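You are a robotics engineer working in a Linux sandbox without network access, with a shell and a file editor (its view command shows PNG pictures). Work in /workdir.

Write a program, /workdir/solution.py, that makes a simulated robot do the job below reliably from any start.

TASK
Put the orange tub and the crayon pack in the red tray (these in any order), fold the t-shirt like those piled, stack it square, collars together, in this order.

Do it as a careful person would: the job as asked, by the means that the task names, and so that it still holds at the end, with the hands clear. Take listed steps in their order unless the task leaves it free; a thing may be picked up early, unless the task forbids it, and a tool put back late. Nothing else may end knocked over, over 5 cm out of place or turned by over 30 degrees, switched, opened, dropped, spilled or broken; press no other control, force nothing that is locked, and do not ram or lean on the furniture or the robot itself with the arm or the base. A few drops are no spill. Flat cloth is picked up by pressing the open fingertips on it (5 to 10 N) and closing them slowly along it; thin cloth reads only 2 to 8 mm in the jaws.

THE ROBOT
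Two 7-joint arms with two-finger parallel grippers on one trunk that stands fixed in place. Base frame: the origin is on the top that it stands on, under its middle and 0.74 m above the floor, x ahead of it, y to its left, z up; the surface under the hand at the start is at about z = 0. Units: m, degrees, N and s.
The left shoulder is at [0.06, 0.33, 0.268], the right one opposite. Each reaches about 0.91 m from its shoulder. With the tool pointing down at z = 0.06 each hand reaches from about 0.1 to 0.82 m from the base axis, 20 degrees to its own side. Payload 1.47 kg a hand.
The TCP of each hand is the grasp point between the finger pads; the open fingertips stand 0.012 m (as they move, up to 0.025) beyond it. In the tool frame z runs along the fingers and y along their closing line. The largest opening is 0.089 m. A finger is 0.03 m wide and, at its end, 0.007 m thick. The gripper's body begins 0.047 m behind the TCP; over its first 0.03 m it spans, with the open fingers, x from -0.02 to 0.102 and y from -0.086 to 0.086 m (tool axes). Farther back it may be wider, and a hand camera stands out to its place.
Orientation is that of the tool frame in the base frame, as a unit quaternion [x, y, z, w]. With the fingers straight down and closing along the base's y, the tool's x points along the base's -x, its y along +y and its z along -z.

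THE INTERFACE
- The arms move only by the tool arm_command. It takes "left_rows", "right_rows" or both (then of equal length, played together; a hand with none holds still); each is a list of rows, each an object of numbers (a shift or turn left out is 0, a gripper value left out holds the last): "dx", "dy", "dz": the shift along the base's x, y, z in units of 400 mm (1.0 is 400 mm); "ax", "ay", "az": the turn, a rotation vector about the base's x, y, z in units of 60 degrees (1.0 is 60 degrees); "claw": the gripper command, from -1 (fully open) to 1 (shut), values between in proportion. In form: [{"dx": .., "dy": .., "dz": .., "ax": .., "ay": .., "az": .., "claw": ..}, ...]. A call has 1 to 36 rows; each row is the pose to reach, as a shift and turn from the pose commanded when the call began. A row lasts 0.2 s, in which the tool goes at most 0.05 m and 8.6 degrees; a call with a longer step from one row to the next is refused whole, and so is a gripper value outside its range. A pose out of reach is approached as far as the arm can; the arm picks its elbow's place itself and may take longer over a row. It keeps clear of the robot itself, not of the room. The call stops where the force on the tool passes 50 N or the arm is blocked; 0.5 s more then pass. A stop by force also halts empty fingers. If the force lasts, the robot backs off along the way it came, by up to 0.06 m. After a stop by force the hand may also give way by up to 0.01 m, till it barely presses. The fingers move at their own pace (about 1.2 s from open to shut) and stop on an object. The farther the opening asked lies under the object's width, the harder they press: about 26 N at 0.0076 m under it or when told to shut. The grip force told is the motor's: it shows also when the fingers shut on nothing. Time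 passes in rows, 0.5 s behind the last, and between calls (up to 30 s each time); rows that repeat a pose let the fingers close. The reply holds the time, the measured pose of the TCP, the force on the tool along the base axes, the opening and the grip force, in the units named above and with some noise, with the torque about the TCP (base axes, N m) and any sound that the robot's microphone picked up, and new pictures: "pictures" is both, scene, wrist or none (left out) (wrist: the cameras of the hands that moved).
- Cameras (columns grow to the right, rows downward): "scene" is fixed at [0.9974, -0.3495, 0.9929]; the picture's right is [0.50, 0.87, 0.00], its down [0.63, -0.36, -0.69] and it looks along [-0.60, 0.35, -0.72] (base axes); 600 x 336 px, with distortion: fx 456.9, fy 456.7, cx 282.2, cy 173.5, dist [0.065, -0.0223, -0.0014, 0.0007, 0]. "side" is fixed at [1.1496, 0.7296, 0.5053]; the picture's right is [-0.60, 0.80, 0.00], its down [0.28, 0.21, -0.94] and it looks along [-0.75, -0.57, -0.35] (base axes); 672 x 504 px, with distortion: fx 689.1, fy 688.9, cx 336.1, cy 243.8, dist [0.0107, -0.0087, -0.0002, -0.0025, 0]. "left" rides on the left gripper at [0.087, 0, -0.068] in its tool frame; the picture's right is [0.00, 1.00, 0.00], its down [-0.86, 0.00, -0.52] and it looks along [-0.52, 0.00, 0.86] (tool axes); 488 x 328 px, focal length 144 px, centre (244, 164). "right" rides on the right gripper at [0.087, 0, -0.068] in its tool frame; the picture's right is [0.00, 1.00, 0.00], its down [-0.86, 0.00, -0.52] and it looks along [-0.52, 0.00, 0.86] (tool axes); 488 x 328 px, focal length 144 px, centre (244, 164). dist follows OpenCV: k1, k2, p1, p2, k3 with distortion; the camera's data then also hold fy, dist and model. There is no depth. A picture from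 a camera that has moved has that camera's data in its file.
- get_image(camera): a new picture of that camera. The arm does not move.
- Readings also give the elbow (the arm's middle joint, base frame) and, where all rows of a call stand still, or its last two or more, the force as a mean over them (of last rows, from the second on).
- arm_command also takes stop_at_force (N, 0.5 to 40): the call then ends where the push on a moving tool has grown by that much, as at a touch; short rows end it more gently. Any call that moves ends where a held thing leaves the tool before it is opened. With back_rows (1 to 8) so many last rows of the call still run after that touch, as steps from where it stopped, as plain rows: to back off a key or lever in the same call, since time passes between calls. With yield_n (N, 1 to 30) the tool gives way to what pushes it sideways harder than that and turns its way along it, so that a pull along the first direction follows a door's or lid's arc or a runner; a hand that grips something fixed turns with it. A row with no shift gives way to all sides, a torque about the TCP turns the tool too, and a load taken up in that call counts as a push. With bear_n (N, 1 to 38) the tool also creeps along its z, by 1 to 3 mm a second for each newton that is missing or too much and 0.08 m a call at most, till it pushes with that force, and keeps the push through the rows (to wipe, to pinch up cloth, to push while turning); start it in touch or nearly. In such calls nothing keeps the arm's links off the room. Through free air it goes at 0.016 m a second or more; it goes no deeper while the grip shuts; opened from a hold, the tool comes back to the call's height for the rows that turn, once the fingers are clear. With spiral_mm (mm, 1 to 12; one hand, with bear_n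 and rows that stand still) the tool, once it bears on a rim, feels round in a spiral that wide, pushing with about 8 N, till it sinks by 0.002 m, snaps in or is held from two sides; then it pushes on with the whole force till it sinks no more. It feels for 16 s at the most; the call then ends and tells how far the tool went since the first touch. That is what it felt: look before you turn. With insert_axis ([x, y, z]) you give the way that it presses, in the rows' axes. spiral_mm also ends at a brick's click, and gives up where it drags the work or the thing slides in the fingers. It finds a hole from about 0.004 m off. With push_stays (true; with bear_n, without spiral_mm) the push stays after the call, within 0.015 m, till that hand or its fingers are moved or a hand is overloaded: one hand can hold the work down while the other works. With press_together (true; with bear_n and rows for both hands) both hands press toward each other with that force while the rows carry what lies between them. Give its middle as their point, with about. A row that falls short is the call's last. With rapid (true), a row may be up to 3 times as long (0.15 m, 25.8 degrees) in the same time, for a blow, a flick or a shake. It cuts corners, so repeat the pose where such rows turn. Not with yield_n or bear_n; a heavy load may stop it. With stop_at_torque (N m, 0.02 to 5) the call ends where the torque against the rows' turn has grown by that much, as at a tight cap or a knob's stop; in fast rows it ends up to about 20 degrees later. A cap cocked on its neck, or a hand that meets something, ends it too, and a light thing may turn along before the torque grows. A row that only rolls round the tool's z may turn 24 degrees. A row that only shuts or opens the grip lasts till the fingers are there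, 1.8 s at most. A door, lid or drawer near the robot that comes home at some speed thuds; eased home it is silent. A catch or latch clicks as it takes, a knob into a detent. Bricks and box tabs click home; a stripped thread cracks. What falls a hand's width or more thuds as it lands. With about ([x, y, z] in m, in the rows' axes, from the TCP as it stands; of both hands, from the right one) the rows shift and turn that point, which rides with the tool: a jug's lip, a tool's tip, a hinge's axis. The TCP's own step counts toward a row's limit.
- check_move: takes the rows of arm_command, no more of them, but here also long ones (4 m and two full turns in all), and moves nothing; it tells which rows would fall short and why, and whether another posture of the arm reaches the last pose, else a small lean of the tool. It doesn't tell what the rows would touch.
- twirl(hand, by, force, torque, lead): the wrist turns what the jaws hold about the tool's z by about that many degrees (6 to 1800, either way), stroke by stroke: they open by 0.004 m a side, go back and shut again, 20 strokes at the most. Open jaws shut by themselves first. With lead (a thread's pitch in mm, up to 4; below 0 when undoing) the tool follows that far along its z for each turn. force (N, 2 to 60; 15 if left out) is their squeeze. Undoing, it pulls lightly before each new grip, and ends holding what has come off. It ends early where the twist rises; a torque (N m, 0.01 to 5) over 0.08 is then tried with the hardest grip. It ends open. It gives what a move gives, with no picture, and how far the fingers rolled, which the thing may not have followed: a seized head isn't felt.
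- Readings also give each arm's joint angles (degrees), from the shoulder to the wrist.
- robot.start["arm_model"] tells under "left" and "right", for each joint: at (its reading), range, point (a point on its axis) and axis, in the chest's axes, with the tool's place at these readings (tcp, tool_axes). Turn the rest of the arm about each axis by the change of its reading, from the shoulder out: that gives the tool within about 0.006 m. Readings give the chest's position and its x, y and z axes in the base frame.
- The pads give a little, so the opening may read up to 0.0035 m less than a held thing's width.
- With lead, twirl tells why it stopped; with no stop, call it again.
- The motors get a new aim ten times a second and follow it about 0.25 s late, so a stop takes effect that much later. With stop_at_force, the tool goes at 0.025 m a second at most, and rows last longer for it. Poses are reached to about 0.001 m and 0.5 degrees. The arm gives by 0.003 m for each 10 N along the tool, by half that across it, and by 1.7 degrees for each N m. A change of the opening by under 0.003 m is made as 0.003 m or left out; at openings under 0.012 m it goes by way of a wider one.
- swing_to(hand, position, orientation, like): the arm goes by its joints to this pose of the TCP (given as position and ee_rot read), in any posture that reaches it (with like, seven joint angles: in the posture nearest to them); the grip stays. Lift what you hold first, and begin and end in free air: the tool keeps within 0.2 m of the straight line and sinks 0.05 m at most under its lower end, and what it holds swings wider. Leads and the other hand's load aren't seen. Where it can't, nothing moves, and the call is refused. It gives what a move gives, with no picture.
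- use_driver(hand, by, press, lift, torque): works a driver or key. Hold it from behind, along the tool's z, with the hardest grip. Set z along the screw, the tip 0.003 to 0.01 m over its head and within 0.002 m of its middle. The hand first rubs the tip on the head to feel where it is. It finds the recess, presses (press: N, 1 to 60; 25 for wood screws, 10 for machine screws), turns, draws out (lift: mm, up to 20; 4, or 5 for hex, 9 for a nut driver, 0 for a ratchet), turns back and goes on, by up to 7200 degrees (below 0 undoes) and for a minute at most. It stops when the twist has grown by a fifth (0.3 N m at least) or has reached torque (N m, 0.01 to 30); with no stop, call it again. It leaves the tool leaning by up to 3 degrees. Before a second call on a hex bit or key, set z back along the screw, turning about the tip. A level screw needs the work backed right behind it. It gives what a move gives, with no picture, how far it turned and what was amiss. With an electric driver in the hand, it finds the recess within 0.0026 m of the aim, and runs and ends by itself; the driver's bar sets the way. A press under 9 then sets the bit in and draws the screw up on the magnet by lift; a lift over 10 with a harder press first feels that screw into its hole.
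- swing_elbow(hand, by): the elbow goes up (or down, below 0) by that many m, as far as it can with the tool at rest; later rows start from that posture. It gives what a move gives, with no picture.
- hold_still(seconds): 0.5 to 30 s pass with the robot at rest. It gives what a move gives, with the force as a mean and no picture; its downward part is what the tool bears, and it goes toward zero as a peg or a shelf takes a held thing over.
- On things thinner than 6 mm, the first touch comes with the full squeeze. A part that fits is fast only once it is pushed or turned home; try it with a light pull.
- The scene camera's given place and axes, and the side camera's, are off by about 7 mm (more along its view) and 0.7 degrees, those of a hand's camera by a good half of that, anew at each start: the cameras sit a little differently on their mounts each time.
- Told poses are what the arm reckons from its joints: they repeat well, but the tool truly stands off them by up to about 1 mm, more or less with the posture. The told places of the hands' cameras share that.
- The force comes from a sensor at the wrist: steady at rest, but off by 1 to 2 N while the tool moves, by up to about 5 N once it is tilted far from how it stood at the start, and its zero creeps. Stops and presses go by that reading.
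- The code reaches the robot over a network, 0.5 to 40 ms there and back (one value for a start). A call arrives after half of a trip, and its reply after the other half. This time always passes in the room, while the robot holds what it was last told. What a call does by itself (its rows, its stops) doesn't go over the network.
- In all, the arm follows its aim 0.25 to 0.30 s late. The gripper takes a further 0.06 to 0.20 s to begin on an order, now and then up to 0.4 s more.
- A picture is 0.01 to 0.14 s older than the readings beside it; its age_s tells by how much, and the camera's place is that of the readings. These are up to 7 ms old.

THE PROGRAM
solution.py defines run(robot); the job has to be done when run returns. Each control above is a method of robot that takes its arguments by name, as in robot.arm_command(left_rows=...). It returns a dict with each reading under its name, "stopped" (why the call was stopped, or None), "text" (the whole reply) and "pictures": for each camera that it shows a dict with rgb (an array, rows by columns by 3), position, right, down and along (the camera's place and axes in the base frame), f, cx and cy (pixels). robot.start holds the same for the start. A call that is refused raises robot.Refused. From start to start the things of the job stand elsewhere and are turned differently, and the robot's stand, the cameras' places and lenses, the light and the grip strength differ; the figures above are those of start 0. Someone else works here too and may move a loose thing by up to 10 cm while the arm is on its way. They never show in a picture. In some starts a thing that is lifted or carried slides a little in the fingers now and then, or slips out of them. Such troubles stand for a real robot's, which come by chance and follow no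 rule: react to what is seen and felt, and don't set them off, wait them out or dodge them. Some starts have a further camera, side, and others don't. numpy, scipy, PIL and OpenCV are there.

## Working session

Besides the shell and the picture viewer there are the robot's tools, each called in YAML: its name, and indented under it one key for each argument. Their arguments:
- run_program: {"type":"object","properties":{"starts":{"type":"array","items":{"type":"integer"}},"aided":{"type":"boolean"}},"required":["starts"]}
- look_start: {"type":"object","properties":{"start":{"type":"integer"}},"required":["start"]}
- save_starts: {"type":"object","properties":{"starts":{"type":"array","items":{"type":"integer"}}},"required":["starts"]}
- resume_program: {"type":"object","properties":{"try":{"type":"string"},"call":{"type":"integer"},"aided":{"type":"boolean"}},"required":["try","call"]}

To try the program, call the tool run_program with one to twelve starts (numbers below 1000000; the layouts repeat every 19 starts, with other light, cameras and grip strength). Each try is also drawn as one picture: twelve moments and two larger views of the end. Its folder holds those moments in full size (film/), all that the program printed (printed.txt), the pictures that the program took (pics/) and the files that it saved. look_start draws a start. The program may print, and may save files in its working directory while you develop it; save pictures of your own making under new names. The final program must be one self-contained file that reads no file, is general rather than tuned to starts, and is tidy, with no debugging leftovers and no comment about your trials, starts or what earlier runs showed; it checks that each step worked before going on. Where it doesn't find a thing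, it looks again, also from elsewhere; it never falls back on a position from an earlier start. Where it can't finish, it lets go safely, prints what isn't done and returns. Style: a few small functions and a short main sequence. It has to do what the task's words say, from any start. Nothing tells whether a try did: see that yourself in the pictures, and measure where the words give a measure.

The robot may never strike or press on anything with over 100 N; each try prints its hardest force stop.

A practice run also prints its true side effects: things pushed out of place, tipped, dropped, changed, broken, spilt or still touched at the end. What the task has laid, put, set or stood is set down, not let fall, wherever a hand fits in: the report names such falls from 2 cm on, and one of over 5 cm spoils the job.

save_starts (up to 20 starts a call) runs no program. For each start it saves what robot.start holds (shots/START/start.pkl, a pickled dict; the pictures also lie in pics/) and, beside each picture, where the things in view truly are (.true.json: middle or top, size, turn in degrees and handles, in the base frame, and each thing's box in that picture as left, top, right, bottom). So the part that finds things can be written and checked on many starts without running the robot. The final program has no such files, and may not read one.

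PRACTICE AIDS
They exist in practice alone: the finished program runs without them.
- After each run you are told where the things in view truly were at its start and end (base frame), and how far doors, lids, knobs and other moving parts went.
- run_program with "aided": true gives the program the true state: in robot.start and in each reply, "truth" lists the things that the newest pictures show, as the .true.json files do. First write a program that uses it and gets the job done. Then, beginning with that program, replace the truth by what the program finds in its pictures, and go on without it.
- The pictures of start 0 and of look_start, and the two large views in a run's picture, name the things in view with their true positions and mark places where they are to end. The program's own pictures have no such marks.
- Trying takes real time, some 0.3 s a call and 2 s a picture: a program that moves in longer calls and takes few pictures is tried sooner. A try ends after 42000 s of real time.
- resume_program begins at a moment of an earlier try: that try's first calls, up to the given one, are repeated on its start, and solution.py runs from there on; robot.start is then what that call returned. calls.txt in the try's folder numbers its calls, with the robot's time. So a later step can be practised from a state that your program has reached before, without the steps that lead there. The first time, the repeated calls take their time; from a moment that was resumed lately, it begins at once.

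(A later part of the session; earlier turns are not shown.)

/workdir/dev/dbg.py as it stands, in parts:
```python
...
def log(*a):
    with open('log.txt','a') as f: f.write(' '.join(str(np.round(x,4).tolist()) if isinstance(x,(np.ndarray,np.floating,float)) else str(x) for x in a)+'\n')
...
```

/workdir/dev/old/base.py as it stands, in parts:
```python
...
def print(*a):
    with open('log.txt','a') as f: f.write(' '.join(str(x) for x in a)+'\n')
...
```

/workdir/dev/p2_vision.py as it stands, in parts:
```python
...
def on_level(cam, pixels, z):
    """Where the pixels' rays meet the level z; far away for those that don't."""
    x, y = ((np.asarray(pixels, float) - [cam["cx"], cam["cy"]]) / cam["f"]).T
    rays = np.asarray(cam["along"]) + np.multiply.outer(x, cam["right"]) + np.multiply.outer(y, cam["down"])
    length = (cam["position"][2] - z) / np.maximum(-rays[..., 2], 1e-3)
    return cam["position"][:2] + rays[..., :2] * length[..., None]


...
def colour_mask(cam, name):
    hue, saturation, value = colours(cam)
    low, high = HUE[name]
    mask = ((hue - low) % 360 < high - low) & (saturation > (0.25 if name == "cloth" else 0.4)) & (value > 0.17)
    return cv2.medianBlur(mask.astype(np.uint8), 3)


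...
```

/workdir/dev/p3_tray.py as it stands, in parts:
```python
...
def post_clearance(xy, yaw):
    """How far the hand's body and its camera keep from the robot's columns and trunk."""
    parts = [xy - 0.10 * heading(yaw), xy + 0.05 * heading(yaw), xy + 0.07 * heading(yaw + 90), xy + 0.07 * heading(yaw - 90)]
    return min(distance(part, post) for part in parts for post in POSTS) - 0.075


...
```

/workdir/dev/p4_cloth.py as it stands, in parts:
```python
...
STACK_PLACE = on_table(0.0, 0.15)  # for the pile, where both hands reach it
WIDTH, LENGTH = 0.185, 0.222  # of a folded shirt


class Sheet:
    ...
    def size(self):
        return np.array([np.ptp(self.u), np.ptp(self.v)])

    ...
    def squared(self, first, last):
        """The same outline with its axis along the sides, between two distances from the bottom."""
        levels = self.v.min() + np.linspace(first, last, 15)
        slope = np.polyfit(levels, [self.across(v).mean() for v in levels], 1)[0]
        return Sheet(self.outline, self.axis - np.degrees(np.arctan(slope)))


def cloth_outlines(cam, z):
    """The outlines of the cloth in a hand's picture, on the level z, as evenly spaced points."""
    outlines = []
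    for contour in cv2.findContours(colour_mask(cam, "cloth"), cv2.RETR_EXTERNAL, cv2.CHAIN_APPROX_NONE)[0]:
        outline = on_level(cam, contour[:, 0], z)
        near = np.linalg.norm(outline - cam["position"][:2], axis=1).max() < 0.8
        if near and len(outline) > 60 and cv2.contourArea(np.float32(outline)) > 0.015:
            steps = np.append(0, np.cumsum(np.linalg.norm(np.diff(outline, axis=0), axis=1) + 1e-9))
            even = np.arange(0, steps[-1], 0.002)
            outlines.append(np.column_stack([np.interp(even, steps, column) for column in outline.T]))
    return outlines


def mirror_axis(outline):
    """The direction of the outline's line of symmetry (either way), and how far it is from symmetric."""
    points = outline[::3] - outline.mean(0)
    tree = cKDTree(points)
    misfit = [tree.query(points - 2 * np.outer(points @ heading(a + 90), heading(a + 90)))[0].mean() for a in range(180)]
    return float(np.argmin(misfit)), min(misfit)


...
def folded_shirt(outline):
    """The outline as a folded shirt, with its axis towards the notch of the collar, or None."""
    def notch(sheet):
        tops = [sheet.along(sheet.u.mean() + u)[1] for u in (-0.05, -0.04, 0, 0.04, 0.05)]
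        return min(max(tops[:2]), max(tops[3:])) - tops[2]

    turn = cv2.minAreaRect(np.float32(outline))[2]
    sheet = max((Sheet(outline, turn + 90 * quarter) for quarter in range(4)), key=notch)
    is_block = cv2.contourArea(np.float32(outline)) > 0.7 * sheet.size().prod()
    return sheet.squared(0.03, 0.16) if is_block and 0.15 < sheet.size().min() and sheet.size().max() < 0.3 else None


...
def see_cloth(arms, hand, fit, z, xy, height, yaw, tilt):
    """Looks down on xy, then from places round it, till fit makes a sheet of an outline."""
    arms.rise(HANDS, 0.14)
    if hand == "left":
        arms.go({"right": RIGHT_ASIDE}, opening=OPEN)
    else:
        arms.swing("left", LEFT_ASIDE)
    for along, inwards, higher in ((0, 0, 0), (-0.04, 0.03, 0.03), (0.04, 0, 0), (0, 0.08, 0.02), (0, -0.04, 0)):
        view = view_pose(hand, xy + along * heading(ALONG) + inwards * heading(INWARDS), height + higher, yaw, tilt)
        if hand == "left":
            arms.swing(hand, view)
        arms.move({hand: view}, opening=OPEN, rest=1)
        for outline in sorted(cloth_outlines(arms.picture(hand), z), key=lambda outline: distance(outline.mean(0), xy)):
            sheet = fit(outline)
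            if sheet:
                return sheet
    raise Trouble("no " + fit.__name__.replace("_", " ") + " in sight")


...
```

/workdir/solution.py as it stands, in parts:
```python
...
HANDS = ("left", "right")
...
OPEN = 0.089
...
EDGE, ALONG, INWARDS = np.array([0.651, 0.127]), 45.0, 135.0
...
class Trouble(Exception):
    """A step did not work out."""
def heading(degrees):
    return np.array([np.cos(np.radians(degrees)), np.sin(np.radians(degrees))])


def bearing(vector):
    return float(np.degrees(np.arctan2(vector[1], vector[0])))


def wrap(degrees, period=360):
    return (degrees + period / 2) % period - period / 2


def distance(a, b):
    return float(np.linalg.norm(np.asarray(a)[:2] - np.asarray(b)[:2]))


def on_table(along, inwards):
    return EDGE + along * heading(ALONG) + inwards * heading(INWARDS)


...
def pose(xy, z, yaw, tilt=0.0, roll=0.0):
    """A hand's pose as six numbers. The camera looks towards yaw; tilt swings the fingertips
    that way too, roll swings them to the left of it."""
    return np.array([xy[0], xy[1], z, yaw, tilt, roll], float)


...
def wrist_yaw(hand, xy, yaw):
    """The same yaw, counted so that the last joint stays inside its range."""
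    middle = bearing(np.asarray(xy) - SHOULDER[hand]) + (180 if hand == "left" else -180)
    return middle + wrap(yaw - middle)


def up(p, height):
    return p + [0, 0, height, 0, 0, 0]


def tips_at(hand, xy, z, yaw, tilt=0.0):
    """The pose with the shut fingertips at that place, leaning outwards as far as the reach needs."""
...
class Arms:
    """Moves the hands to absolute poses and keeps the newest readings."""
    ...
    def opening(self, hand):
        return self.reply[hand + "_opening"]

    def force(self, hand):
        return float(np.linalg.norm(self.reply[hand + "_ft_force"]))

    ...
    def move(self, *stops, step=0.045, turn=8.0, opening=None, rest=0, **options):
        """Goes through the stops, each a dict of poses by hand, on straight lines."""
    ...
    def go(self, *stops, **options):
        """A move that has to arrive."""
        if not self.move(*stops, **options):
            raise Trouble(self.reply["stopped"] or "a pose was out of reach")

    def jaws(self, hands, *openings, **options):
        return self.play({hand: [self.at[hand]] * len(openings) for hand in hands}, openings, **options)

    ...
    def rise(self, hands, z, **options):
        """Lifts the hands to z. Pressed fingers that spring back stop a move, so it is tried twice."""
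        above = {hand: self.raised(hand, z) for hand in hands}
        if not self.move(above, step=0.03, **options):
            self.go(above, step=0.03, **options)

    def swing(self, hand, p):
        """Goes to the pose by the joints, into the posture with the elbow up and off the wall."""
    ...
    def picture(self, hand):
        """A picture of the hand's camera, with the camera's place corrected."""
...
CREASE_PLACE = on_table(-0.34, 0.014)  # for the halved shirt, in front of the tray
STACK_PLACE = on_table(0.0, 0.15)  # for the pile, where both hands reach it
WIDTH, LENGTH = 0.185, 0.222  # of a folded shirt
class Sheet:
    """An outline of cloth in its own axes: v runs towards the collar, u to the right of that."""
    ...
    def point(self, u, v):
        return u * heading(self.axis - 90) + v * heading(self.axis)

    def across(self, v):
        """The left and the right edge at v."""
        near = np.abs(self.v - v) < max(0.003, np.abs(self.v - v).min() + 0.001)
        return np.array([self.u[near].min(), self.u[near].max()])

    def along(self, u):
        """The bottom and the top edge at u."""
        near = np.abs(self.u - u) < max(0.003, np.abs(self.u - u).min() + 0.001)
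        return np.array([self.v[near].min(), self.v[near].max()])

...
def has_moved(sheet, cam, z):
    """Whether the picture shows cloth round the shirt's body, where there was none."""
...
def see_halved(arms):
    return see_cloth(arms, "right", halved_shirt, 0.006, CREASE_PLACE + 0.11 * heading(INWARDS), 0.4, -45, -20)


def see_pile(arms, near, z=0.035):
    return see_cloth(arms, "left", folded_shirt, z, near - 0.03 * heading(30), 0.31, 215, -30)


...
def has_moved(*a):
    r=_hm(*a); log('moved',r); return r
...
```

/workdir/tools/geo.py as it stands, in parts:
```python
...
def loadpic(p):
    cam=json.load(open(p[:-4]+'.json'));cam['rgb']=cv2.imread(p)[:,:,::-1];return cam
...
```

```bash
cd /workdir; for f in dev/p5_fold.py dev/p6_main.py dev/dbg.py dev/v1.py tools/mk.sh tools/mock.py; do echo "=== $f"; cat $f; done
```

```text
=== dev/p5_fold.py

# ---------------------------------------------------------------- folding

def pinch(arms, poses, opening, thickness):
    """Presses the open fingertips on the cloth and shuts them. A hand that has less than the
    thickness of all layers in its jaws tries again, wider. True if both hold cloth."""
    hands = HANDS
    for gap in opening + np.array([0, 0.006, 0.012, 0.018]):
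        if hands is not HANDS:
            arms.jaws(hands, gap)
        arms.move({hand: up(poses[hand], 0.015) for hand in hands}, opening=gap)
        arms.move({hand: poses[hand] for hand in hands}, step=0.02)
        for _ in range(3):
            light = [hand for hand in hands if arms.force(hand) < 4]
            if light:
                arms.jaws(light, gap, bear_n=P['N'])
        arms.jaws(hands, gap, 0, bear_n=P['N'])
        hands = [hand for hand in hands if arms.opening(hand) < thickness]
        if not hands:
            break
    return holding(arms)


def holding(arms):
    return all(arms.opening(hand) > 0.0015 for hand in HANDS)


def let_go(arms, opening):
    arms.jaws(HANDS, opening)
    arms.rise(HANDS, max(arms.at[hand][2] for hand in HANDS) + 0.06)


def take_shirt(arms, see, grips, opening, thickness):
    """Pinches the shirt with both hands where grips says, and raises it a little. Gives its sheet."""
    sheet = None
    for _ in range(4):
        before, sheet = sheet, see(arms)
        poses = grips(sheet)
        arms.swing("left", up(poses["left"], 0.1))
        arms.go({"right": up(poses["right"], 0.1)}, opening=opening)
        seen_twice = before and distance(before.middle(), sheet.middle()) < 0.01
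        if not seen_twice and has_moved(sheet, arms.picture("right"), 0.004):
            continue
        if pinch(arms, poses, opening, thickness):
            if arms.move({hand: up(p, 0.04) for hand, p in poses.items()}, step=0.02) and holding(arms):
                return sheet
            arms.move({hand: up(p, 0.01) for hand, p in poses.items()}, step=0.02)
        let_go(arms, opening)
    raise Trouble("the shirt could not be pinched up")


def carry(arms, *stops, **options):
    arms.go(*stops, step=P['step'], **options)
    if not holding(arms):
        raise Trouble("the shirt slipped out of a hand")


def fold_in_half(arms):
    """Hangs the shirt over the line between its sides and lays it down with the hem half underneath."""
    def crease(sheet):
        v = sheet.v.max() - P['L'] * sheet.size()[1]
        return sheet.point(sheet.across(v).mean(), v), np.ptp(sheet.across(v)) / 2 - 0.018

    def hands_at(middle, half, z, axis=INWARDS):
        return {hand: tips_at(hand, middle + side * half * heading(axis - 90), z, axis + 90)
                for hand, side in zip(HANDS, (1, -1))}

    def over_place(inwards, z):
        return hands_at(CREASE_PLACE + inwards * heading(INWARDS), half, z)

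    sheet = take_shirt(arms, see_open, lambda sheet: hands_at(*crease(sheet), 0.002, sheet.axis), P['op1'], 0.0027)
    middle, half = crease(sheet) 
    half += 0.004  # taut
    carry(arms, hands_at(middle, half, 0.08, sheet.axis), hands_at(middle, half, 0.33, sheet.axis),
          hands_at(on_table(-0.15, 0.17), half, 0.33), over_place(0.2, 0.31), rest=2)
    carry(arms, over_place(0.205, 0.215), over_place(0.025, 0.02), over_place(0.008, 0.011))
    let_go(arms, 0.02)
    see_halved(arms)


def fold_onto_pile(arms, pile, top):
    """Hangs the halved shirt from the line of its far side fold and lays it on the pile in a Z:
    first the near side, then back over it the front, which takes the far side under itself."""
    def crease_middle(sheet):
        v = np.mean([sheet.along(sheet.u.mean() + u)[0] for u in (-0.1, 0, 0.1)])
        return sheet.point(sheet.across(v + 0.025).mean(), v)

    def hands_at(start, axis, u, z, taut=0.0, tilt=0.0, lead=0.0):
        """The hands are close, so their wrists tilt apart."""
        grips = {"left": (u, P['vl'] + taut, tilt - P['tl']), "right": (u - lead, P['vr'] - taut, tilt + P['tr'])}
        return {hand: tips_at(hand, start + u * heading(axis - 90) + v * heading(axis), z, axis, turn)
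                for hand, (u, v, turn) in grips.items()}

    def over_pile(u, height, tilt=0.0, lead=0.0):
        return hands_at(pile.middle() + P['v0'] * heading(pile.axis), pile.axis, u, top + height, P['taut'], tilt, lead)

    line = P['W'] / 2
    sheet = take_shirt(arms, see_halved, lambda sheet: hands_at(crease_middle(sheet), sheet.axis, line, 0.003),
                       P['op2'], P['thick'])
    carry(arms, hands_at(crease_middle(sheet), sheet.axis, line - 0.03, 0.3),
          over_pile(-0.1, 0.35), over_pile(P['x0'], 0.345), rest=2)
    carry(arms, over_pile(*P['e1'], 4, P['skew']), over_pile(-0.08, P['ha']))
    watch(arms, 'side')
    carry(arms, over_pile(P['xr'] - 0.02, P['h2']), over_pile(P['xr'], P['hr']))
    let_go(arms, 0.028)


def pat_flat(arms, pile, top):
    """Presses the near fold down with the open fingertips."""
    for u, v in P['pat']:
        xy = pile.middle() + u * heading(pile.axis - 90) + v * heading(pile.axis)
        down = pose(xy, top + 0.012, wrist_yaw("left", xy, pile.axis + 90))
        arms.go({"left": up(down, 0.08)}, {"left": up(down, 0.045)}, opening=OPEN)
        arms.move({"left": down}, step=0.01, stop_at_force=P['patN'])
        arms.rise(["left"], down[2] + 0.08)


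# ---------------------------------------------------------------- moving the pile

def slide_pile(arms, pile):
    """Presses the open fingertips on the pile and draws it to the stacking place. Gives its height."""
    def over(xy, axis, z):
        yaw = wrist_yaw("left", pile.middle(), 200) + wrap(axis - pile.axis)
        return {"left": pose(xy + 0.005 * heading(yaw), z, yaw, -22)}

    arms.go(over(pile.middle(), pile.axis, 0.12), over(pile.middle(), pile.axis, 0.085), opening=0.08)
    arms.move(over(pile.middle(), pile.axis, 0.03), step=0.01, stop_at_force=2)
    touch = arms.at["left"][2]
    arms.move(over(pile.middle(), pile.axis, touch - P['dig']), rest=1)
    arms.move(over(STACK_PLACE, INWARDS, touch - P['dig']), step=0.02)
    arms.rise(["left"], touch + 0.06)
    return touch - 0.019


def draw_pile_near(arms, pile):
    """Gives the pile as it then lies, and its height."""
    for _ in range(3):
        top = slide_pile(arms, pile)
        pile = see_pile(arms, STACK_PLACE)
        if distance(pile.middle(), STACK_PLACE) < 0.022 and abs(wrap(pile.axis - INWARDS)) < 6:
            return pile, top
    raise Trouble("the pile did not come near")


def push_pile(arms, start, start_way, end, end_way):
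    """Pushes the pile's foot with both fingertips, along a smooth curve so that it turns with them."""
    def behind(xy, way, gap=0.0, z=0.019):
        xy = xy - (WIDTH / 2 + 0.014 + gap) * heading(way)
        return {"left": pose(xy, z, arms.at["left"][3] + wrap(way - arms.at["left"][3]), 20)}

    curve = CubicHermiteSpline([0, 1], [start, end], distance(start, end) * heading([start_way, end_way]).T)
    arms.swing("left", behind(start, start_way, 0.04, 0.14)["left"])
    arms.go(behind(start, start_way, 0.04, 0.05), opening=OPEN)
    arms.go(behind(start, start_way, 0.04), *[behind(curve(t), bearing(curve(t, 1))) for t in np.linspace(0, 1, 15)],
            step=0.02)
    arms.go(behind(end, end_way, 0.03), behind(end, end_way, 0.03, 0.14), step=0.03)


def put_pile_back(arms, home):
    """Pushes the pile, with what lies on it, back to where it stood."""
    near = STACK_PLACE
    for _ in range(3):
        pile = see_pile(arms, near, 0.055)
        way, rest = ALONG + wrap(pile.axis - ALONG, 90), home.middle() - pile.middle()
        if np.linalg.norm(rest) < 0.035:
            return
        if abs(wrap(bearing(rest) - way)) > 40:
            break
        push_pile(arms, pile.middle(), way, home.middle(), home.axis - 90 if np.linalg.norm(rest) > 0.15 else way)
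        near = home.middle()
    raise Trouble("the pile is not back in its place")


def check_stack(arms, pile):
    stack = see_pile(arms, pile.middle(), 0.058)
    outline = Sheet(stack.outline - pile.middle(), pile.axis)
    edges = np.abs([outline.u.min(), outline.v.min(), outline.u.max(), outline.v.max()]).reshape(2, 2)
    overhang = edges - np.array([WIDTH, LENGTH]) / 2
    log('edges',edges.ravel(),'size',outline.size())
    if max(np.abs(overhang).max(), np.abs(overhang.sum(0)).max()) > 0.025:
        raise Trouble("the shirt is not square on its pile")

=== dev/p6_main.py

# ---------------------------------------------------------------- the job

def set_down(arms):
    """Lowers whatever is still held till it rests, and lets it go."""
    hands = [hand for hand in HANDS if 0.0015 < arms.opening(hand) < 0.05 and arms.reply[hand + "_grasp_force"] > 2]
    if hands:
        arms.move({hand: up(arms.at[hand], 0.035 - arms.at[hand][2]) for hand in hands}, step=0.02, stop_at_force=3)
        arms.jaws(hands, 0.06)
    arms.rise(HANDS, 0.14)


def attempt(arms, what, step, *arguments):
    """Runs one step. If it fails, lets go and says so."""
    try:
        step(arms, *arguments)
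        return True
    except (Trouble, arms.robot.Refused) as reason:
        print(f"Not done: {what} ({reason}).")
        with suppress(Trouble, arms.robot.Refused):
            set_down(arms)
        return False


def stack_shirt(arms, home):
    pile, top = draw_pile_near(arms, home)
    log('WORK',pile.middle(),pile.axis,top)
    fold_onto_pile(arms, pile, top)
    check_stack(arms, pile)
    watch(arms)
    if P['pat']:
        pat_flat(arms, pile, top)
        check_stack(arms, pile)
        watch(arms)


def fold_and_stack(arms):
    fold_in_half(arms)
    home = see_pile(arms, see_pile(arms, on_table(0.33, 0.24)).middle())
    attempt(arms, "folding the shirt onto its pile", stack_shirt, home)
    attempt(arms, "putting the pile back", put_pile_back, home)
    log('HOME',home.middle(),home.axis)


def run(robot):
    arms = Arms(robot)
    if attempt(arms, "filling the tray, and with it the shirt", fill_tray):
        attempt(arms, "folding and stacking the shirt", fold_and_stack)
=== dev/dbg.py

import time as _t
def log(*a):
    with open('log.txt','a') as f: f.write(' '.join(str(np.round(x,4).tolist()) if isinstance(x,(np.ndarray,np.floating,float)) else str(x) for x in a)+'\n')
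_U=np.array([.7071,.7071]);_V=np.array([-.7071,.7071]);_O=np.array([0.6155,0.1625])
S=lambda u,v:_O+u*_U+v*_V
UV=lambda p:np.array([(np.array(p[:2])-_O)@_U,(np.array(p[:2])-_O)@_V])
class Spy:
    def __init__(s,robot): s.r=robot; s.start=robot.start; s.Refused=robot.Refused; s.n=0; s.truth={}; s.note(robot.start)
    def note(s,o):
        for t in (o.get('truth') or []):
            if not(t['name'].startswith('folded') and t['centre'][2]<0.02): s.truth[t['name']]=t
    def __getattr__(s,k):
        def f(**kw):
            t=_t.time(); o=getattr(s.r,k)(**kw); s.n+=1; s.note(o)
            if k in('arm_command','swing_to','hold_still'):
                hs=[h for h in HANDS if h+'_rows' in kw or kw.get('hand')==h]
                log(f"[{s.n}] t={o['clock']} {_t.time()-t:.0f}s",*[f"{h[0].upper()} uv{np.round(UV(o[h+'_position']),3).tolist()} z{o[h+'_position'][2]} F{o[h+'_ft_force']} op{o[h+'_opening']} g{o[h+'_grasp_force']}" for h in hs],('eL%s q%s'%(np.round(UV(o['left_elbow']),2).tolist(),[int(q) for q in o['left_joint angles']]) if 'left' in hs else ''),(o['stopped'] or '')[:130])
            else: log(f"[{s.n}] {k} {kw.get('camera','')}")
            return o
        return f
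def watch(arms,*cams):
    for c in cams or ('scene','side'):
        if c in arms.robot.start['pictures'] or c in ('scene','left','right'):
            try: arms.picture(c)
            except Exception as e: log('nopic',c)
_fs=find_solid
def find_solid(cam,name):
    t=_fs(cam,name); log('   found',name,t and (np.round(t.xy,4).tolist(),round(float(t.yaw),1),t.size[1],round(t.misfit,4))); return t
STARTS= {(0.4082, 0.3198, 0.2786): 0, (0.4211, 0.4833, 0.2539): 1, (0.3624, 0.3912, 0.3394): 2, (0.4447, 0.398, 0.2716): 3, (0.3465, 0.3067, 0.3416): 4, (0.4465, 0.4017, 0.3214): 5, (0.4556, 0.4588, 0.2476): 6, (0.4466, 0.44, 0.2647): 7, (0.4037, 0.3475, 0.2823): 8, (0.4624, 0.4437, 0.2646): 9, (0.3417, 0.3122, 0.3422): 10, (0.3956, 0.4903, 0.3394): 11, (0.4473, 0.4242, 0.3309): 12, (0.452, 0.3728, 0.2591): 13, (0.3655, 0.3928, 0.3082): 14, (0.434, 0.3878, 0.2883): 15, (0.4024, 0.4436, 0.2917): 16, (0.3682, 0.5248, 0.3074): 17, (0.4704, 0.4092, 0.2774): 18}

def which(robot): return STARTS.get(tuple(robot.start['left_position']))
import pickle as _p
_pic=Arms.picture
def _picture(self,camera):
    c=_pic(self,camera) if camera in HANDS else self.robot.get_image(camera=camera)['pictures'][camera]; n=self.robot.n
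    cv2.imwrite(f'c{n:03d}_{camera}.png',np.ascontiguousarray(c['rgb'][:,:,::-1]))
    import json; json.dump({k:(np.asarray(v).tolist()) for k,v in c.items() if k!='rgb'},open(f'c{n:03d}_{camera}.json','w'))
    return c
Arms.picture=_picture

_sc=see_cloth
def see_cloth(arms,hand,fit,z,*a):
    s=_sc(arms,hand,fit,z,*a); T=arms.robot.truth
    log('SEE',fit.__name__,UV(s.middle()),round(s.axis,1),s.size())
    if z>0.05 and 'blue t-shirt' in T: log('TRUTH',T['blue t-shirt'],T.get('folded blue t-shirt'))
    return s
_hm=has_moved
def has_moved(*a):
    r=_hm(*a); log('moved',r); return r
_run=run
def run(robot):
    global P
    P=dict(BASE,**VAR.get(which(robot),{})); log(P); _run(Spy(robot))
=== dev/v1.py
BASE=dict(W=0.178,L=0.53,op1=0.03,op2=0.046,thick=0.0057,N=8,taut=0.004,step=0.035,tl=12,tr=9,vl=0.177,vr=0.022,v0=-0.107,x0=0.085,e1=(-0.182,0.085),ha=0.12,xr=0.069,h2=0.03,hr=0.017,dig=0.011,skew=0.015,patN=15,
 pat=((-0.045,-0.05),(-0.072,-0.05),(-0.06,0.045),(0.068,-0.05)))
B=dict(x0=0.07,e1=(-0.17,0.11),skew=0.025,ha=0.13,h2=0.035,taut=0.002,pat=((-0.04,-0.048),(-0.07,-0.048),(-0.06,0.04)),patN=20)
VAR={s:B for s in (0,4,8,9,11,12)}
=== tools/mk.sh
#!/bin/bash
cd /workdir; cat dev/p[0-8]_*.py dev/dbg.py dev/$1.py > solution.py; python3 -c "import ast;ast.parse(open('solution.py').read())"; python3 -m pyflakes solution.py 2>/dev/null | grep -v redefinition; date
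=== tools/mock.py
# runs solution.py on a kinematic stand-in to catch Python errors and too long rows
import sys,os,glob,pickle,tempfile; sys.path.insert(0,'/workdir/tools'); from geo import loadpic
G={}; exec(open('/workdir/solution.py').read(),G); import numpy as np; from scipy.spatial.transform import Rotation as R
os.chdir(tempfile.mkdtemp())
def pic(n):
    c=loadpic(f'/workdir/runs/017_start0/{n}.png'); return {k:np.array(v) if isinstance(v,list) else v for k,v in c.items()}
PICS=['c045_left','c075_right','c075_right','c061_left','c061_left','c071_left','c075_right','c075_right','c099_left','c099_left','c112_left']
class M:
    class Refused(Exception): pass
    def __init__(s): s.start=pickle.load(open('/workdir/shots/0/start.pkl','rb')); s.r=dict(s.start); s.r['stopped']=None; s.n=0
    def arm_command(s,**k):
        s.n+=1; s.r=dict(s.r)
        for h in ('left','right'):
            p0,q0=np.array(s.r[h+'_position']),R.from_quat(s.r[h+'_ee_rot']); p,q=p0,q0
            for r in k.get(h+'_rows',[]):
                p1=p0+0.4*np.array([r['dx'],r['dy'],r['dz']]); q1=R.from_rotvec(60*np.array([r['ax'],r['ay'],r['az']]),degrees=True)*q0
                assert np.linalg.norm(p1-p)<=0.05 and np.degrees((q1*q.inv()).magnitude())<=8.6; p,q=p1,q1
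                if 'claw' in r: s.r[h+'_opening']=max(0.006,(1-r['claw'])/2*0.089)
            if 'stop_at_force' in k and h+'_rows' in k: p[2]=max(p[2],0.061)
            s.r[h+'_position'],s.r[h+'_ee_rot']=p.tolist(),q.as_quat().tolist()
        return s.r
    def swing_to(s,hand,position,orientation,like): s.r=dict(s.r); s.r[hand+'_position'],s.r[hand+'_ee_rot']=position,orientation; return s.r
    def get_image(s,camera): return {'pictures':{camera:pic(PICS.pop(0) if camera in('left','right') else 'c045_left')}}
G['fill_tray']=lambda a:None; G['has_moved']=lambda *a:False; m=M(); G['run'](m); print('calls',m.n,'pics left',len(PICS))
if os.path.exists('log.txt'): print(''.join(l for l in open('log.txt') if l[0]!='['))
```

```bash
cd /workdir; mkdir -p dev/old/r020; cp dev/p[0-6]_*.py dev/dbg.py dev/v1.py dev/old/r020/
python3 - <<'E'
import re
def sub(path, old, new, n=1):
    s=open(path).read(); assert s.count(old)==n,(path,old,s.count(old)); open(path,'w').write(s.replace(old,new))
# p4
p='dev/p4_cloth.py'
sub(p,'''    """The outlines of the cloth in a hand's picture, on the level z, as evenly spaced points."""
    outlines = []
    for contour in cv2.findContours(colour_mask(cam, "cloth"), cv2.RETR_EXTERNAL, cv2.CHAIN_APPROX_NONE)[0]:
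        outline = on_level(cam, contour[:, 0], z)
        near = np.linalg.norm(outline - cam["position"][:2], axis=1).max() < 0.8
        if near and len(outline) > 60 and cv2.contourArea(np.float32(outline)) > 0.015:
''','''    """The whole outlines of cloth in a hand's picture, on the level z, as evenly spaced points."""
    mask, outlines = colour_mask(cam, "cloth"), []
    clear = np.array(mask.shape[::-1]) * [1, 0.75] - 2  # the gripper hides the picture's foot
    for contour in cv2.findContours(mask, cv2.RETR_EXTERNAL, cv2.CHAIN_APPROX_NONE)[0]:
        outline = on_level(cam, contour[:, 0], z)
        near = np.linalg.norm(outline - cam["position"][:2], axis=1).max() < 0.8
        whole = contour.min() > 0 and (contour < clear).all()
        if near and whole and len(outline) > 60 and cv2.contourArea(np.float32(outline)) > 0.015:
''')
E
cat tools/res.py tools/tr.py tools/geo.py; ls runs | tail -30; ls runs/020_start0; ls runs/020_start0/pics | head -50; head -5 runs/020_start0/calls.txt
```

```text
import sys,os; sys.path.insert(0,'/workdir/tools'); from ov import *
# res.py RUN : per start: ortho after lay-down, ortho at home, side crop after lay-down
tiles=[]
for run in sorted(glob.glob(f'/workdir/runs/{sys.argv[1]}_*'),key=lambda d:int(d.split('start')[-1])):
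    L=open(run+'/log.txt').read(); lefts=[os.path.basename(f)[:-4] for f in sorted(glob.glob(run+'/c*_left.png'))]
    m=re.search(r'WORK \[(.*?), (.*?)\] (\S+)',L); 
    if not m: print(run,'no work'); continue
    c=np.array([float(m[1]),float(m[2])]); a=float(m[3]); n=int(re.findall(r'^\[(\d+)\]',L[:m.start()],re.M)[-1])
    after=[x for x in lefts if int(x[1:4])>n]; after=after[:1]+after[-1:]; ims=[]
    blank=np.zeros((300,300,3),np.uint8)
    ims.append(view(run,after[0],c,a,0.055,0.3,0.3) if after else blank)
    m=re.search(r'HOME \[(.*?), (.*?)\] (\S+)',L)
    ims.append(view(run,after[-1],np.array([float(m[1]),float(m[2])]),float(m[3]),0.055,0.3,0.3) if m else blank)
    f=[f for f in sorted(glob.glob(run+'/c*_side.png'))+sorted(glob.glob(run+'/c*_scene.png')) if after and int(os.path.basename(f)[1:4])>int(after[0][1:4])]
    if f:
        f=[x for x in f if x[-8:]==f[0][-8:]]; cam=loadpic(f[-1]); q=project(cam,[*c,0.04]).astype(int); r=int(0.15*cam['f']/np.linalg.norm(np.array(cam['position'])-[*c,0.04]))
        im=cv2.copyMakeBorder(np.ascontiguousarray(cam['rgb']),300,300,300,300,0); q+=300
        im=cv2.resize(im[q[1]-r:q[1]+r,q[0]-r:q[0]+r],(300,300),interpolation=cv2.INTER_CUBIC); ims.append(np.clip(im*(200/np.percentile(im.max(2),90)),0,255).astype(np.uint8))
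    else: ims.append(blank)
    tiles.append(np.hstack(ims))
if len(tiles)%2: tiles.append(np.zeros_like(tiles[0]))
save('/workdir/out/a.png',np.vstack([np.hstack(tiles[i:i+2]) for i in range(0,len(tiles),2)]))
import sys,re,glob,numpy as np,ast
hd=lambda a:np.array([np.cos(np.radians(a)),np.sin(np.radians(a))])
for d in sorted(glob.glob(f'/workdir/runs/{sys.argv[1]}_*'),key=lambda d:int(d.split('start')[-1])):
    ls=[l for l in open(d+'/log.txt') if l.startswith('TRUTH')]
    for i in ([int(x) for x in sys.argv[2:]] or [-1]):
        if not -len(ls)<=i<len(ls): continue
        s,p=[ast.literal_eval(x) for x in re.findall(r'\{.*?\}',ls[i])]; c=np.array(p['centre'][:2]); a=p['yaw']+90
        f=lambda q:'(%d,%d,%d)'%(1e3*(q[:2]-c)@hd(a-90),1e3*(q[:2]-c)@hd(a),1e3*q[2])
        cs=sorted(map(np.array,s['corners']),key=lambda q:((q[:2]-c)@hd(a-90)>0,(q[:2]-c)@hd(a)))
        print(d.split('start')[-1].rjust(3),'top',s['top_z'],'corners',*map(f,cs),'hem',*[f(np.array(q)) for q in s['own_corners'][:2]],'neck',f(np.array(s['neck'])))
import numpy as np,cv2,pickle,json
def project(cam,P):
    P=np.asarray(P,float)-np.asarray(cam['position'])
    z=P@np.asarray(cam['along']); z=np.where(z>1e-3,z,np.nan)
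    x=P@np.asarray(cam['right'])/z; y=P@np.asarray(cam['down'])/z
    if cam.get('dist') is not None:
        k1,k2,p1,p2,k3=cam['dist']; r=x*x+y*y; g=1+k1*r+k2*r*r+k3*r**3
        bad=r>1.2
        x,y=x*g+2*p1*x*y+p2*(r+2*x*x),y*g+p1*(r+2*y*y)+2*p2*x*y
        x=np.where(bad,np.nan,x)
    return np.stack([cam['f']*x+cam['cx'],cam.get('fy',cam['f'])*y+cam['cy']],-1)
def ortho(cam,c,ang,w,h,res=0.001,z=0.0):
    a=np.radians(ang);U=np.array([np.cos(a),np.sin(a),0]);V=np.array([-np.sin(a),np.cos(a),0])
    u=np.arange(-w/2,w/2,res);v=-np.arange(-h/2,h/2,res)
    P=np.array([c[0],c[1],z])+u[None,:,None]*U+v[:,None,None]*V
    q=np.nan_to_num(project(cam,P),nan=-10).astype(np.float32)
    return cv2.remap(np.ascontiguousarray(cam['rgb']),q[...,0],q[...,1],cv2.INTER_CUBIC)
def loadpic(p):
    cam=json.load(open(p[:-4]+'.json'));cam['rgb']=cv2.imread(p)[:,:,::-1];return cam
def save(p,im): cv2.imwrite(p,np.ascontiguousarray(im[:,:,::-1]))
018_start11
018_start13
018_start2
018_start5
018_start7
018_start8
019_start0
019_start12
019_start14
019_start15
019_start16
019_start17
019_start18
019_start2
019_start3
019_start5
019_start7
019_start8
020_start0
020_start1
020_start10
020_start11
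020_start12
020_start13
020_start14
020_start4
020_start5
020_start6
020_start8
020_start9
c004_right.json
c004_right.png
c006_right.json
c006_right.png
c008_right.json
c008_right.png
c016_right.json
c016_right.png
c018_right.json
c018_right.png
c020_right.json
c020_right.png
c022_right.json
c022_right.png
c030_right.json
c030_right.png
c035_left.json
c035_left.png
c038_right.json
c038_right.png
c052_right.json
c052_right.png
c057_left.json
c057_left.png
c062_left.json
c062_left.png
c073_left.json
c073_left.png
c077_right.json
c077_right.png
c080_right.json
c080_right.png
c089_side.json
c089_side.png
c097_left.json
c097_left.png
c098_scene.json
c098_scene.png
c099_side.json
c099_side.png
c113_left.json
c113_left.png
c114_scene.json
c114_scene.png
c115_side.json
c115_side.png
c120_left.json
c120_left.png
c129_left.json
c129_left.png
calls.txt
film
film.png
log.txt
pics
printed.txt
solution.py
000_left.json
000_left.png
000_right.json
000_right.png
000_scene.json
000_scene.png
000_side.json
000_side.png
005_right.json
005_right.png
007_right.json
007_right.png
009_right.json
009_right.png
020_right.json
020_right.png
022_right.json
022_right.png
024_right.json
024_right.png
026_right.json
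026_right.png
036_right.json
036_right.png
042_left.json
042_left.png
046_right.json
046_right.png
064_right.json
064_right.png
070_left.json
070_left.png
076_left.json
076_left.png
089_left.json
089_left.png
093_right.json
093_right.png
097_right.json
097_right.png
109_side.json
109_side.png
118_left.json
118_left.png
119_scene.json
119_scene.png
120_side.json
120_side.png
136_left.json
136_left.png
1 4.0 s swing_to
2 5.9 s swing_to
3 7.0 s arm_command
4 7.1 s get_image
5 9.4 s arm_command
```

```bash
cd /workdir
python3 - <<'E'
def sub(path, old, new, n=1):
    s=open(path).read(); assert s.count(old)==n,(path,old,s.count(old)); open(path,'w').write(s.replace(old,new))
p='dev/p4_cloth.py'
sub(p,'''    is_block = cv2.contourArea(np.float32(outline)) > 0.7 * sheet.size().prod()
    return sheet.squared(0.03, 0.16) if is_block and 0.15 < sheet.size().min() and sheet.size().max() < 0.3 else None
''','''    short, long = sorted(sheet.size())
    is_block = cv2.contourArea(np.float32(outline)) > 0.7 * short * long
    return sheet.squared(0.03, 0.16) if is_block and short > 0.15 and 0.195 < long < 0.3 else None
''')
sub(p,'''    for along, inwards, higher in ((0, 0, 0), (-0.04, 0.03, 0.03), (0.04, 0, 0), (0, 0.08, 0.02), (0, -0.04, 0)):
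''','''    for along, inwards, higher in LOOKS:
''')
sub(p,'''WIDTH, LENGTH = 0.185, 0.222  # of a folded shirt
''','''WIDTH, LENGTH = 0.185, 0.222  # of a folded shirt
LOOKS = ((0, 0, 0), (-0.04, 0.03, 0.03), (0.04, 0, 0), (0, 0.08, 0.02), (0, -0.04, 0), (0.18, 0.04, 0))
''')
E
cat > tools/wh.py <<'E'
import sys,glob,re,os; sys.path.insert(0,'/workdir/tools'); from geo import loadpic
import numpy as np,cv2
G={}; exec(''.join(open(f).read() for f in sorted(glob.glob('/workdir/dev/p[0-24]_*.py'))),G)
st={}
for d in sorted(glob.glob('/workdir/runs/020_*')+glob.glob('/workdir/runs/019_*')+glob.glob('/workdir/runs/018_*')):
    L=open(d+'/log.txt').read().split('\n')
    for i,l in enumerate(L):
        if l.startswith('SEE'):
            m=re.match(r'\[(\d+)\] get_image (\w+)',L[i-1]); fit=l.split()[1]
            cam=loadpic(f'{d}/c{int(m[1]):03d}_{m[2]}.png'); cam={k:np.array(v) if isinstance(v,list) else v for k,v in cam.items()}
            z={'open_shirt':0.004,'halved_shirt':0.006,'folded_shirt':0.045}[fit]
            ok=[o for o in G['cloth_outlines'](cam,z) if G[fit](o)]
            if not ok: print('REJECT',d,m[1],l); continue
            q=G['project'](cam,np.column_stack([ok[0],np.full(len(ok[0]),z)]))
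            st.setdefault(fit,[]).append([*q.min(0),*q.max(0)])
for k,v in st.items(): print(k,len(v),np.min(v,0).round(),np.max(v,0).round())
E
python3 tools/wh.py
```

```text
REJECT /workdir/runs/020_start10 100 SEE folded_shirt [-0.2085, 0.0641] 223.1 [0.1905, 0.1763]
open_shirt 37 [140.   8. 324. 175.] [157.  39. 345. 192.]
halved_shirt 63 [161.  87. 318. 174.] [175.  97. 333. 182.]
folded_shirt 192 [140.  29. 260. 154.] [217.  99. 340. 222.]
```

```bash
cd /workdir
cat > dev/p5_fold.py <<'E'

# ---------------------------------------------------------------- folding

PRESS = 8.0  # N, on cloth that is pinched up
CREASE_SHARE = 0.53  # of the shirt's length, from its shoulders to the first fold
SIDE_FOLD = 0.09  # from the shirt's middle line


def pinch(arms, poses, opening, thickness):
    """Presses the open fingertips on the cloth and shuts them. A hand that has less than the
    thickness of all layers in its jaws tries again, wider. True if both hold cloth."""
    hands = HANDS
    for wider in (0, 0.006, 0.012, 0.018):
        gap = opening + wider
        if wider:
            arms.jaws(hands, gap)
        arms.move({hand: up(poses[hand], 0.015) for hand in hands}, opening=gap)
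        arms.move({hand: poses[hand] for hand in hands}, step=0.02)
        for _ in range(3):
            light = [hand for hand in hands if arms.force(hand) < PRESS / 2]
            if light:
                arms.jaws(light, gap, bear_n=PRESS)
        arms.jaws(hands, gap, 0, bear_n=PRESS)
        hands = [hand for hand in hands if arms.opening(hand) < thickness]
        if not hands:
            break
    return holding(arms)


def holding(arms):
    return all(arms.opening(hand) > 0.0015 for hand in HANDS)


def let_go(arms, opening):
    arms.jaws(HANDS, opening)
    arms.rise(HANDS, max(arms.at[hand][2] for hand in HANDS) + 0.06)


def take_shirt(arms, see, grips, opening, thickness):
    """Pinches the shirt with both hands where grips says, and raises it a little. Gives its sheet."""
    sheet = None
    for _ in range(4):
        before, sheet = sheet, see(arms)
        poses = grips(sheet)
        arms.swing("left", up(poses["left"], 0.1))
        arms.go({"right": up(poses["right"], 0.1)}, opening=opening)
        seen_twice = before and distance(before.middle(), sheet.middle()) < 0.01
        if not seen_twice and has_moved(sheet, arms.picture("right"), 0.004):
            continue
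        if pinch(arms, poses, opening, thickness):
            if arms.move({hand: up(p, 0.04) for hand, p in poses.items()}, step=0.02) and holding(arms):
                return sheet
            arms.move({hand: up(p, 0.01) for hand, p in poses.items()}, step=0.02)
        let_go(arms, opening)
    raise Trouble("the shirt could not be pinched up")


def carry(arms, *stops, **options):
    arms.go(*stops, step=0.035, **options)
    if not holding(arms):
        raise Trouble("the shirt slipped out of a hand")


def fold_in_half(arms):
    """Hangs the shirt over the line between its sides and lays it down with the hem half underneath."""
    def crease(sheet):
        v = sheet.v.max() - CREASE_SHARE * sheet.size()[1]
        return sheet.point(sheet.across(v).mean(), v), np.ptp(sheet.across(v)) / 2 - 0.018

    def hands_at(middle, half, z, axis=INWARDS):
        return {hand: tips_at(hand, middle + side * half * heading(axis - 90), z, axis + 90)
                for hand, side in zip(HANDS, (1, -1))}

    def over_place(inwards, z):
        return hands_at(CREASE_PLACE + inwards * heading(INWARDS), half, z)

    sheet = take_shirt(arms, see_open, lambda sheet: hands_at(*crease(sheet), 0.002, sheet.axis), 0.03, 0.0027)
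    middle, half = crease(sheet)
    half += 0.004  # taut
    carry(arms, hands_at(middle, half, 0.08, sheet.axis), hands_at(middle, half, 0.33, sheet.axis),
          hands_at(on_table(-0.15, 0.17), half, 0.33), over_place(0.2, 0.31), rest=2)
    carry(arms, over_place(0.205, 0.215), over_place(0.025, 0.02), over_place(0.008, 0.011))
    let_go(arms, 0.02)
    see_halved(arms)


def fold_onto_pile(arms, pile, top):
    """Hangs the halved shirt from the line of its far side fold and lays it on the pile in a Z:
    first the near side, then back over it the front, which takes the far side under itself."""
    def crease_middle(sheet):
        v = np.mean([sheet.along(sheet.u.mean() + u)[0] for u in (-0.1, 0, 0.1)])
        return sheet.point(sheet.across(v + 0.025).mean(), v)

    def hands_at(start, axis, u, z, taut=0.0, tilt=0.0, lead=0.0):
        """The left hand at the shoulder, the right at the crease. They are close, so their wrists tilt apart."""
        grips = {"left": (u, 0.177 + taut, tilt - 12), "right": (u - lead, 0.022 - taut, tilt + 9)}
        return {hand: tips_at(hand, start + u * heading(axis - 90) + v * heading(axis), z, axis, turn)
                for hand, (u, v, turn) in grips.items()}

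    def over_pile(u, height, tilt=0.0, lead=0.0):
        return hands_at(pile.middle() - 0.103 * heading(pile.axis), pile.axis, u, top + height, 0.003, tilt, lead)

    sheet = take_shirt(arms, see_halved, lambda sheet: hands_at(crease_middle(sheet), sheet.axis, SIDE_FOLD, 0.003),
                       0.046, 0.0057)
    carry(arms, hands_at(crease_middle(sheet), sheet.axis, SIDE_FOLD - 0.03, 0.3),
          over_pile(-0.1, 0.35), over_pile(0.083, 0.345), rest=2)
    carry(arms, over_pile(-0.178, 0.09, tilt=4, lead=0.017), over_pile(-0.08, 0.12))
    carry(arms, over_pile(0.051, 0.03), over_pile(0.071, 0.017))
    let_go(arms, 0.028)


def pat_flat(arms, pile, top):
    """Presses the near fold down with the open fingertips."""
    for u, v in ((-0.04, -0.048), (-0.07, -0.048), (-0.06, 0.04)):
        xy = pile.middle() + u * heading(pile.axis - 90) + v * heading(pile.axis)
        down = pose(xy, top + 0.012, wrist_yaw("left", xy, pile.axis + 90))
        arms.go({"left": up(down, 0.08)}, {"left": up(down, 0.045)}, opening=OPEN)
        arms.move({"left": down}, step=0.01, stop_at_force=15)
        arms.rise(["left"], down[2] + 0.08)


def check_stack(arms, pile):
    """The stack's outline has to keep the size and the edges of a folded shirt on the pile."""
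    stack = Sheet(see_pile(arms, pile.middle(), 0.058).outline - pile.middle(), pile.axis)
    edges = np.abs([[stack.u.min(), stack.v.min()], [stack.u.max(), stack.v.max()]])
    overhang = edges - np.array([WIDTH, LENGTH]) / 2
    if max(np.abs(overhang).max(), np.abs(overhang.sum(0)).max()) > 0.025:
        raise Trouble("the shirt is not square on its pile")


# ---------------------------------------------------------------- moving the pile

def slide_pile(arms, pile):
    """Presses the open fingertips on the pile and draws it to the stacking place. Gives its height."""
    def over(xy, axis, z):
        yaw = wrist_yaw("left", pile.middle(), 200) + wrap(axis - pile.axis)
        return {"left": pose(xy + 0.005 * heading(yaw), z, yaw, -22)}

    arms.go(over(pile.middle(), pile.axis, 0.12), over(pile.middle(), pile.axis, 0.085), opening=0.08)
    arms.move(over(pile.middle(), pile.axis, 0.03), step=0.01, stop_at_force=2)
    touch = arms.at["left"][2]
    arms.move(over(pile.middle(), pile.axis, touch - 0.011), rest=1)
    arms.move(over(STACK_PLACE, INWARDS, touch - 0.011), step=0.02)
    arms.rise(["left"], touch + 0.06)
    return touch - 0.019


def draw_pile_near(arms, pile):
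    """Gives the pile as it then lies, and its height."""
    for _ in range(5):
        top = slide_pile(arms, pile)
        pile = see_pile(arms, arms.at["left"][:2])
        if distance(pile.middle(), STACK_PLACE) < 0.022 and abs(wrap(pile.axis - INWARDS)) < 6:
            return pile, top
    raise Trouble("the pile did not come near")


def push_pile(arms, start, start_way, end, end_way):
    """Pushes the pile's foot with both fingertips, along a smooth curve so that it turns with them.
    Gives the place that it should have come to."""
    def behind(xy, way, gap=0.0, z=0.019):
        yaw = arms.at["left"][3] + wrap(way - arms.at["left"][3])
        return {"left": pose(xy - (to_middle + gap) * heading(way), z, yaw, 20)}

    to_middle = WIDTH / 2 + 0.014
    curve = CubicHermiteSpline([0, 1], [start, end], distance(start, end) * heading([start_way, end_way]).T)
    arms.swing("left", behind(start, start_way, 0.04, 0.14)["left"])
    arms.go(behind(start, start_way, 0.04, 0.05), opening=OPEN)
    arms.move(behind(start, start_way, 0.04), *[behind(curve(t), bearing(curve(t, 1))) for t in np.linspace(0, 1, 15)],
              step=0.02)
    way = arms.at["left"][3]
    reached = arms.at["left"][:2] + to_middle * heading(way)
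    arms.move(behind(reached, way, 0.03), step=0.03)
    arms.rise(["left"], 0.14)
    return reached


def put_pile_back(arms, home):
    """Pushes the pile, with what lies on it, back to where it stood."""
    near = STACK_PLACE
    for _ in range(5):
        pile = see_pile(arms, near, 0.055)
        way, rest = ALONG + wrap(pile.axis - ALONG, 90), home.middle() - pile.middle()
        if np.linalg.norm(rest) < 0.035:
            return
        if abs(wrap(bearing(rest) - way)) > 40:
            break
        near = push_pile(arms, pile.middle(), way, home.middle(), home.axis - 90 if np.linalg.norm(rest) > 0.15 else way)
    raise Trouble("the pile is not back in its place")

E
cat > dev/p6_main.py <<'E'

# ---------------------------------------------------------------- the job

def set_down(arms):
    """Lowers whatever is still held till it rests, and lets it go."""
    hands = [hand for hand in HANDS if 0.0015 < arms.opening(hand) < 0.05 and arms.reply[hand + "_grasp_force"] > 2]
    if hands:
        arms.move({hand: up(arms.at[hand], 0.035 - arms.at[hand][2]) for hand in hands}, step=0.02, stop_at_force=3)
        arms.jaws(hands, 0.06)
    arms.rise(HANDS, 0.14)


def attempt(arms, what, step, *arguments):
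    """Runs one step. If it fails, lets go and says so."""
    try:
        step(arms, *arguments)
        return True
    except (Trouble, arms.robot.Refused) as reason:
        print(f"Not done: {what} ({reason}).")
        with suppress(Trouble, arms.robot.Refused):
            set_down(arms)
        return False


def stack_shirt(arms, home):
    pile, top = draw_pile_near(arms, home)
    fold_onto_pile(arms, pile, top)
    pat_flat(arms, pile, top)
    check_stack(arms, pile)


def fold_and_stack(arms):
    fold_in_half(arms)
    home = see_pile(arms, see_pile(arms, on_table(0.33, 0.24)).middle())
    attempt(arms, "folding the shirt onto its pile", stack_shirt, home)
    attempt(arms, "putting the pile back", put_pile_back, home)


def run(robot):
    arms = Arms(robot)
    if attempt(arms, "filling the tray, and with it the shirt", fill_tray):
        attempt(arms, "folding and stacking the shirt", fold_and_stack)
E
cat > tools/fin.sh <<'E'
#!/bin/bash
cd /workdir; cat dev/p[0-6]_*.py > solution.py; python3 -c "import ast;ast.parse(open('solution.py').read())"; python3 -m pyflakes solution.py 2>/dev/null; grep -n ' $' solution.py; awk 'length>120{print FILENAME": "FNR" long "length}' solution.py; wc solution.py; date
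E
chmod +x tools/fin.sh; tools/fin.sh; sed -i "s/^PICS=.*/PICS=['c045_left','c075_right','c075_right','c061_left','c061_left','c071_left','c075_right','c075_right','c099_left','c099_left','c112_left']/" tools/mock.py; python3 tools/mock.py
```

```text
solution.py: 330 long 126
solution.py: 461 long 121
solution.py: 726 long 121
  770  4314 35410 solution.py
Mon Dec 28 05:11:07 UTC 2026
calls 68 pics left 0
```

```bash
cd /workdir
python3 - <<'E'
def sub(path, old, new, n=1):
    s=open(path).read(); assert s.count(old)==n,(path,old,s.count(old)); open(path,'w').write(s.replace(old,new))
sub('dev/p3_tray.py','''    parts = [xy - 0.10 * heading(yaw), xy + 0.05 * heading(yaw), xy + 0.07 * heading(yaw + 90), xy + 0.07 * heading(yaw - 90)]
''','''    parts = [xy + out * heading(yaw + turn) for turn, out in ((0, 0.05), (90, 0.07), (180, 0.1), (270, 0.07))]
''')
sub('dev/p4_cloth.py','''    misfit = [tree.query(points - 2 * np.outer(points @ heading(a + 90), heading(a + 90)))[0].mean() for a in range(180)]
''','''    normals = heading(np.arange(180) + 90).T
    misfit = [tree.query(points - 2 * np.outer(points @ normal, normal))[0].mean() for normal in normals]
''')
sub('dev/p5_fold.py','''        near = push_pile(arms, pile.middle(), way, home.middle(), home.axis - 90 if np.linalg.norm(rest) > 0.15 else way)
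''','''        end_way = home.axis - 90 if np.linalg.norm(rest) > 0.15 else way
        near = push_pile(arms, pile.middle(), way, home.middle(), end_way)
''')
E
tools/fin.sh; python3 tools/mock.py
```

```text
  772  4313 35449 solution.py
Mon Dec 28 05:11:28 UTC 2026
calls 68 pics left 0
```

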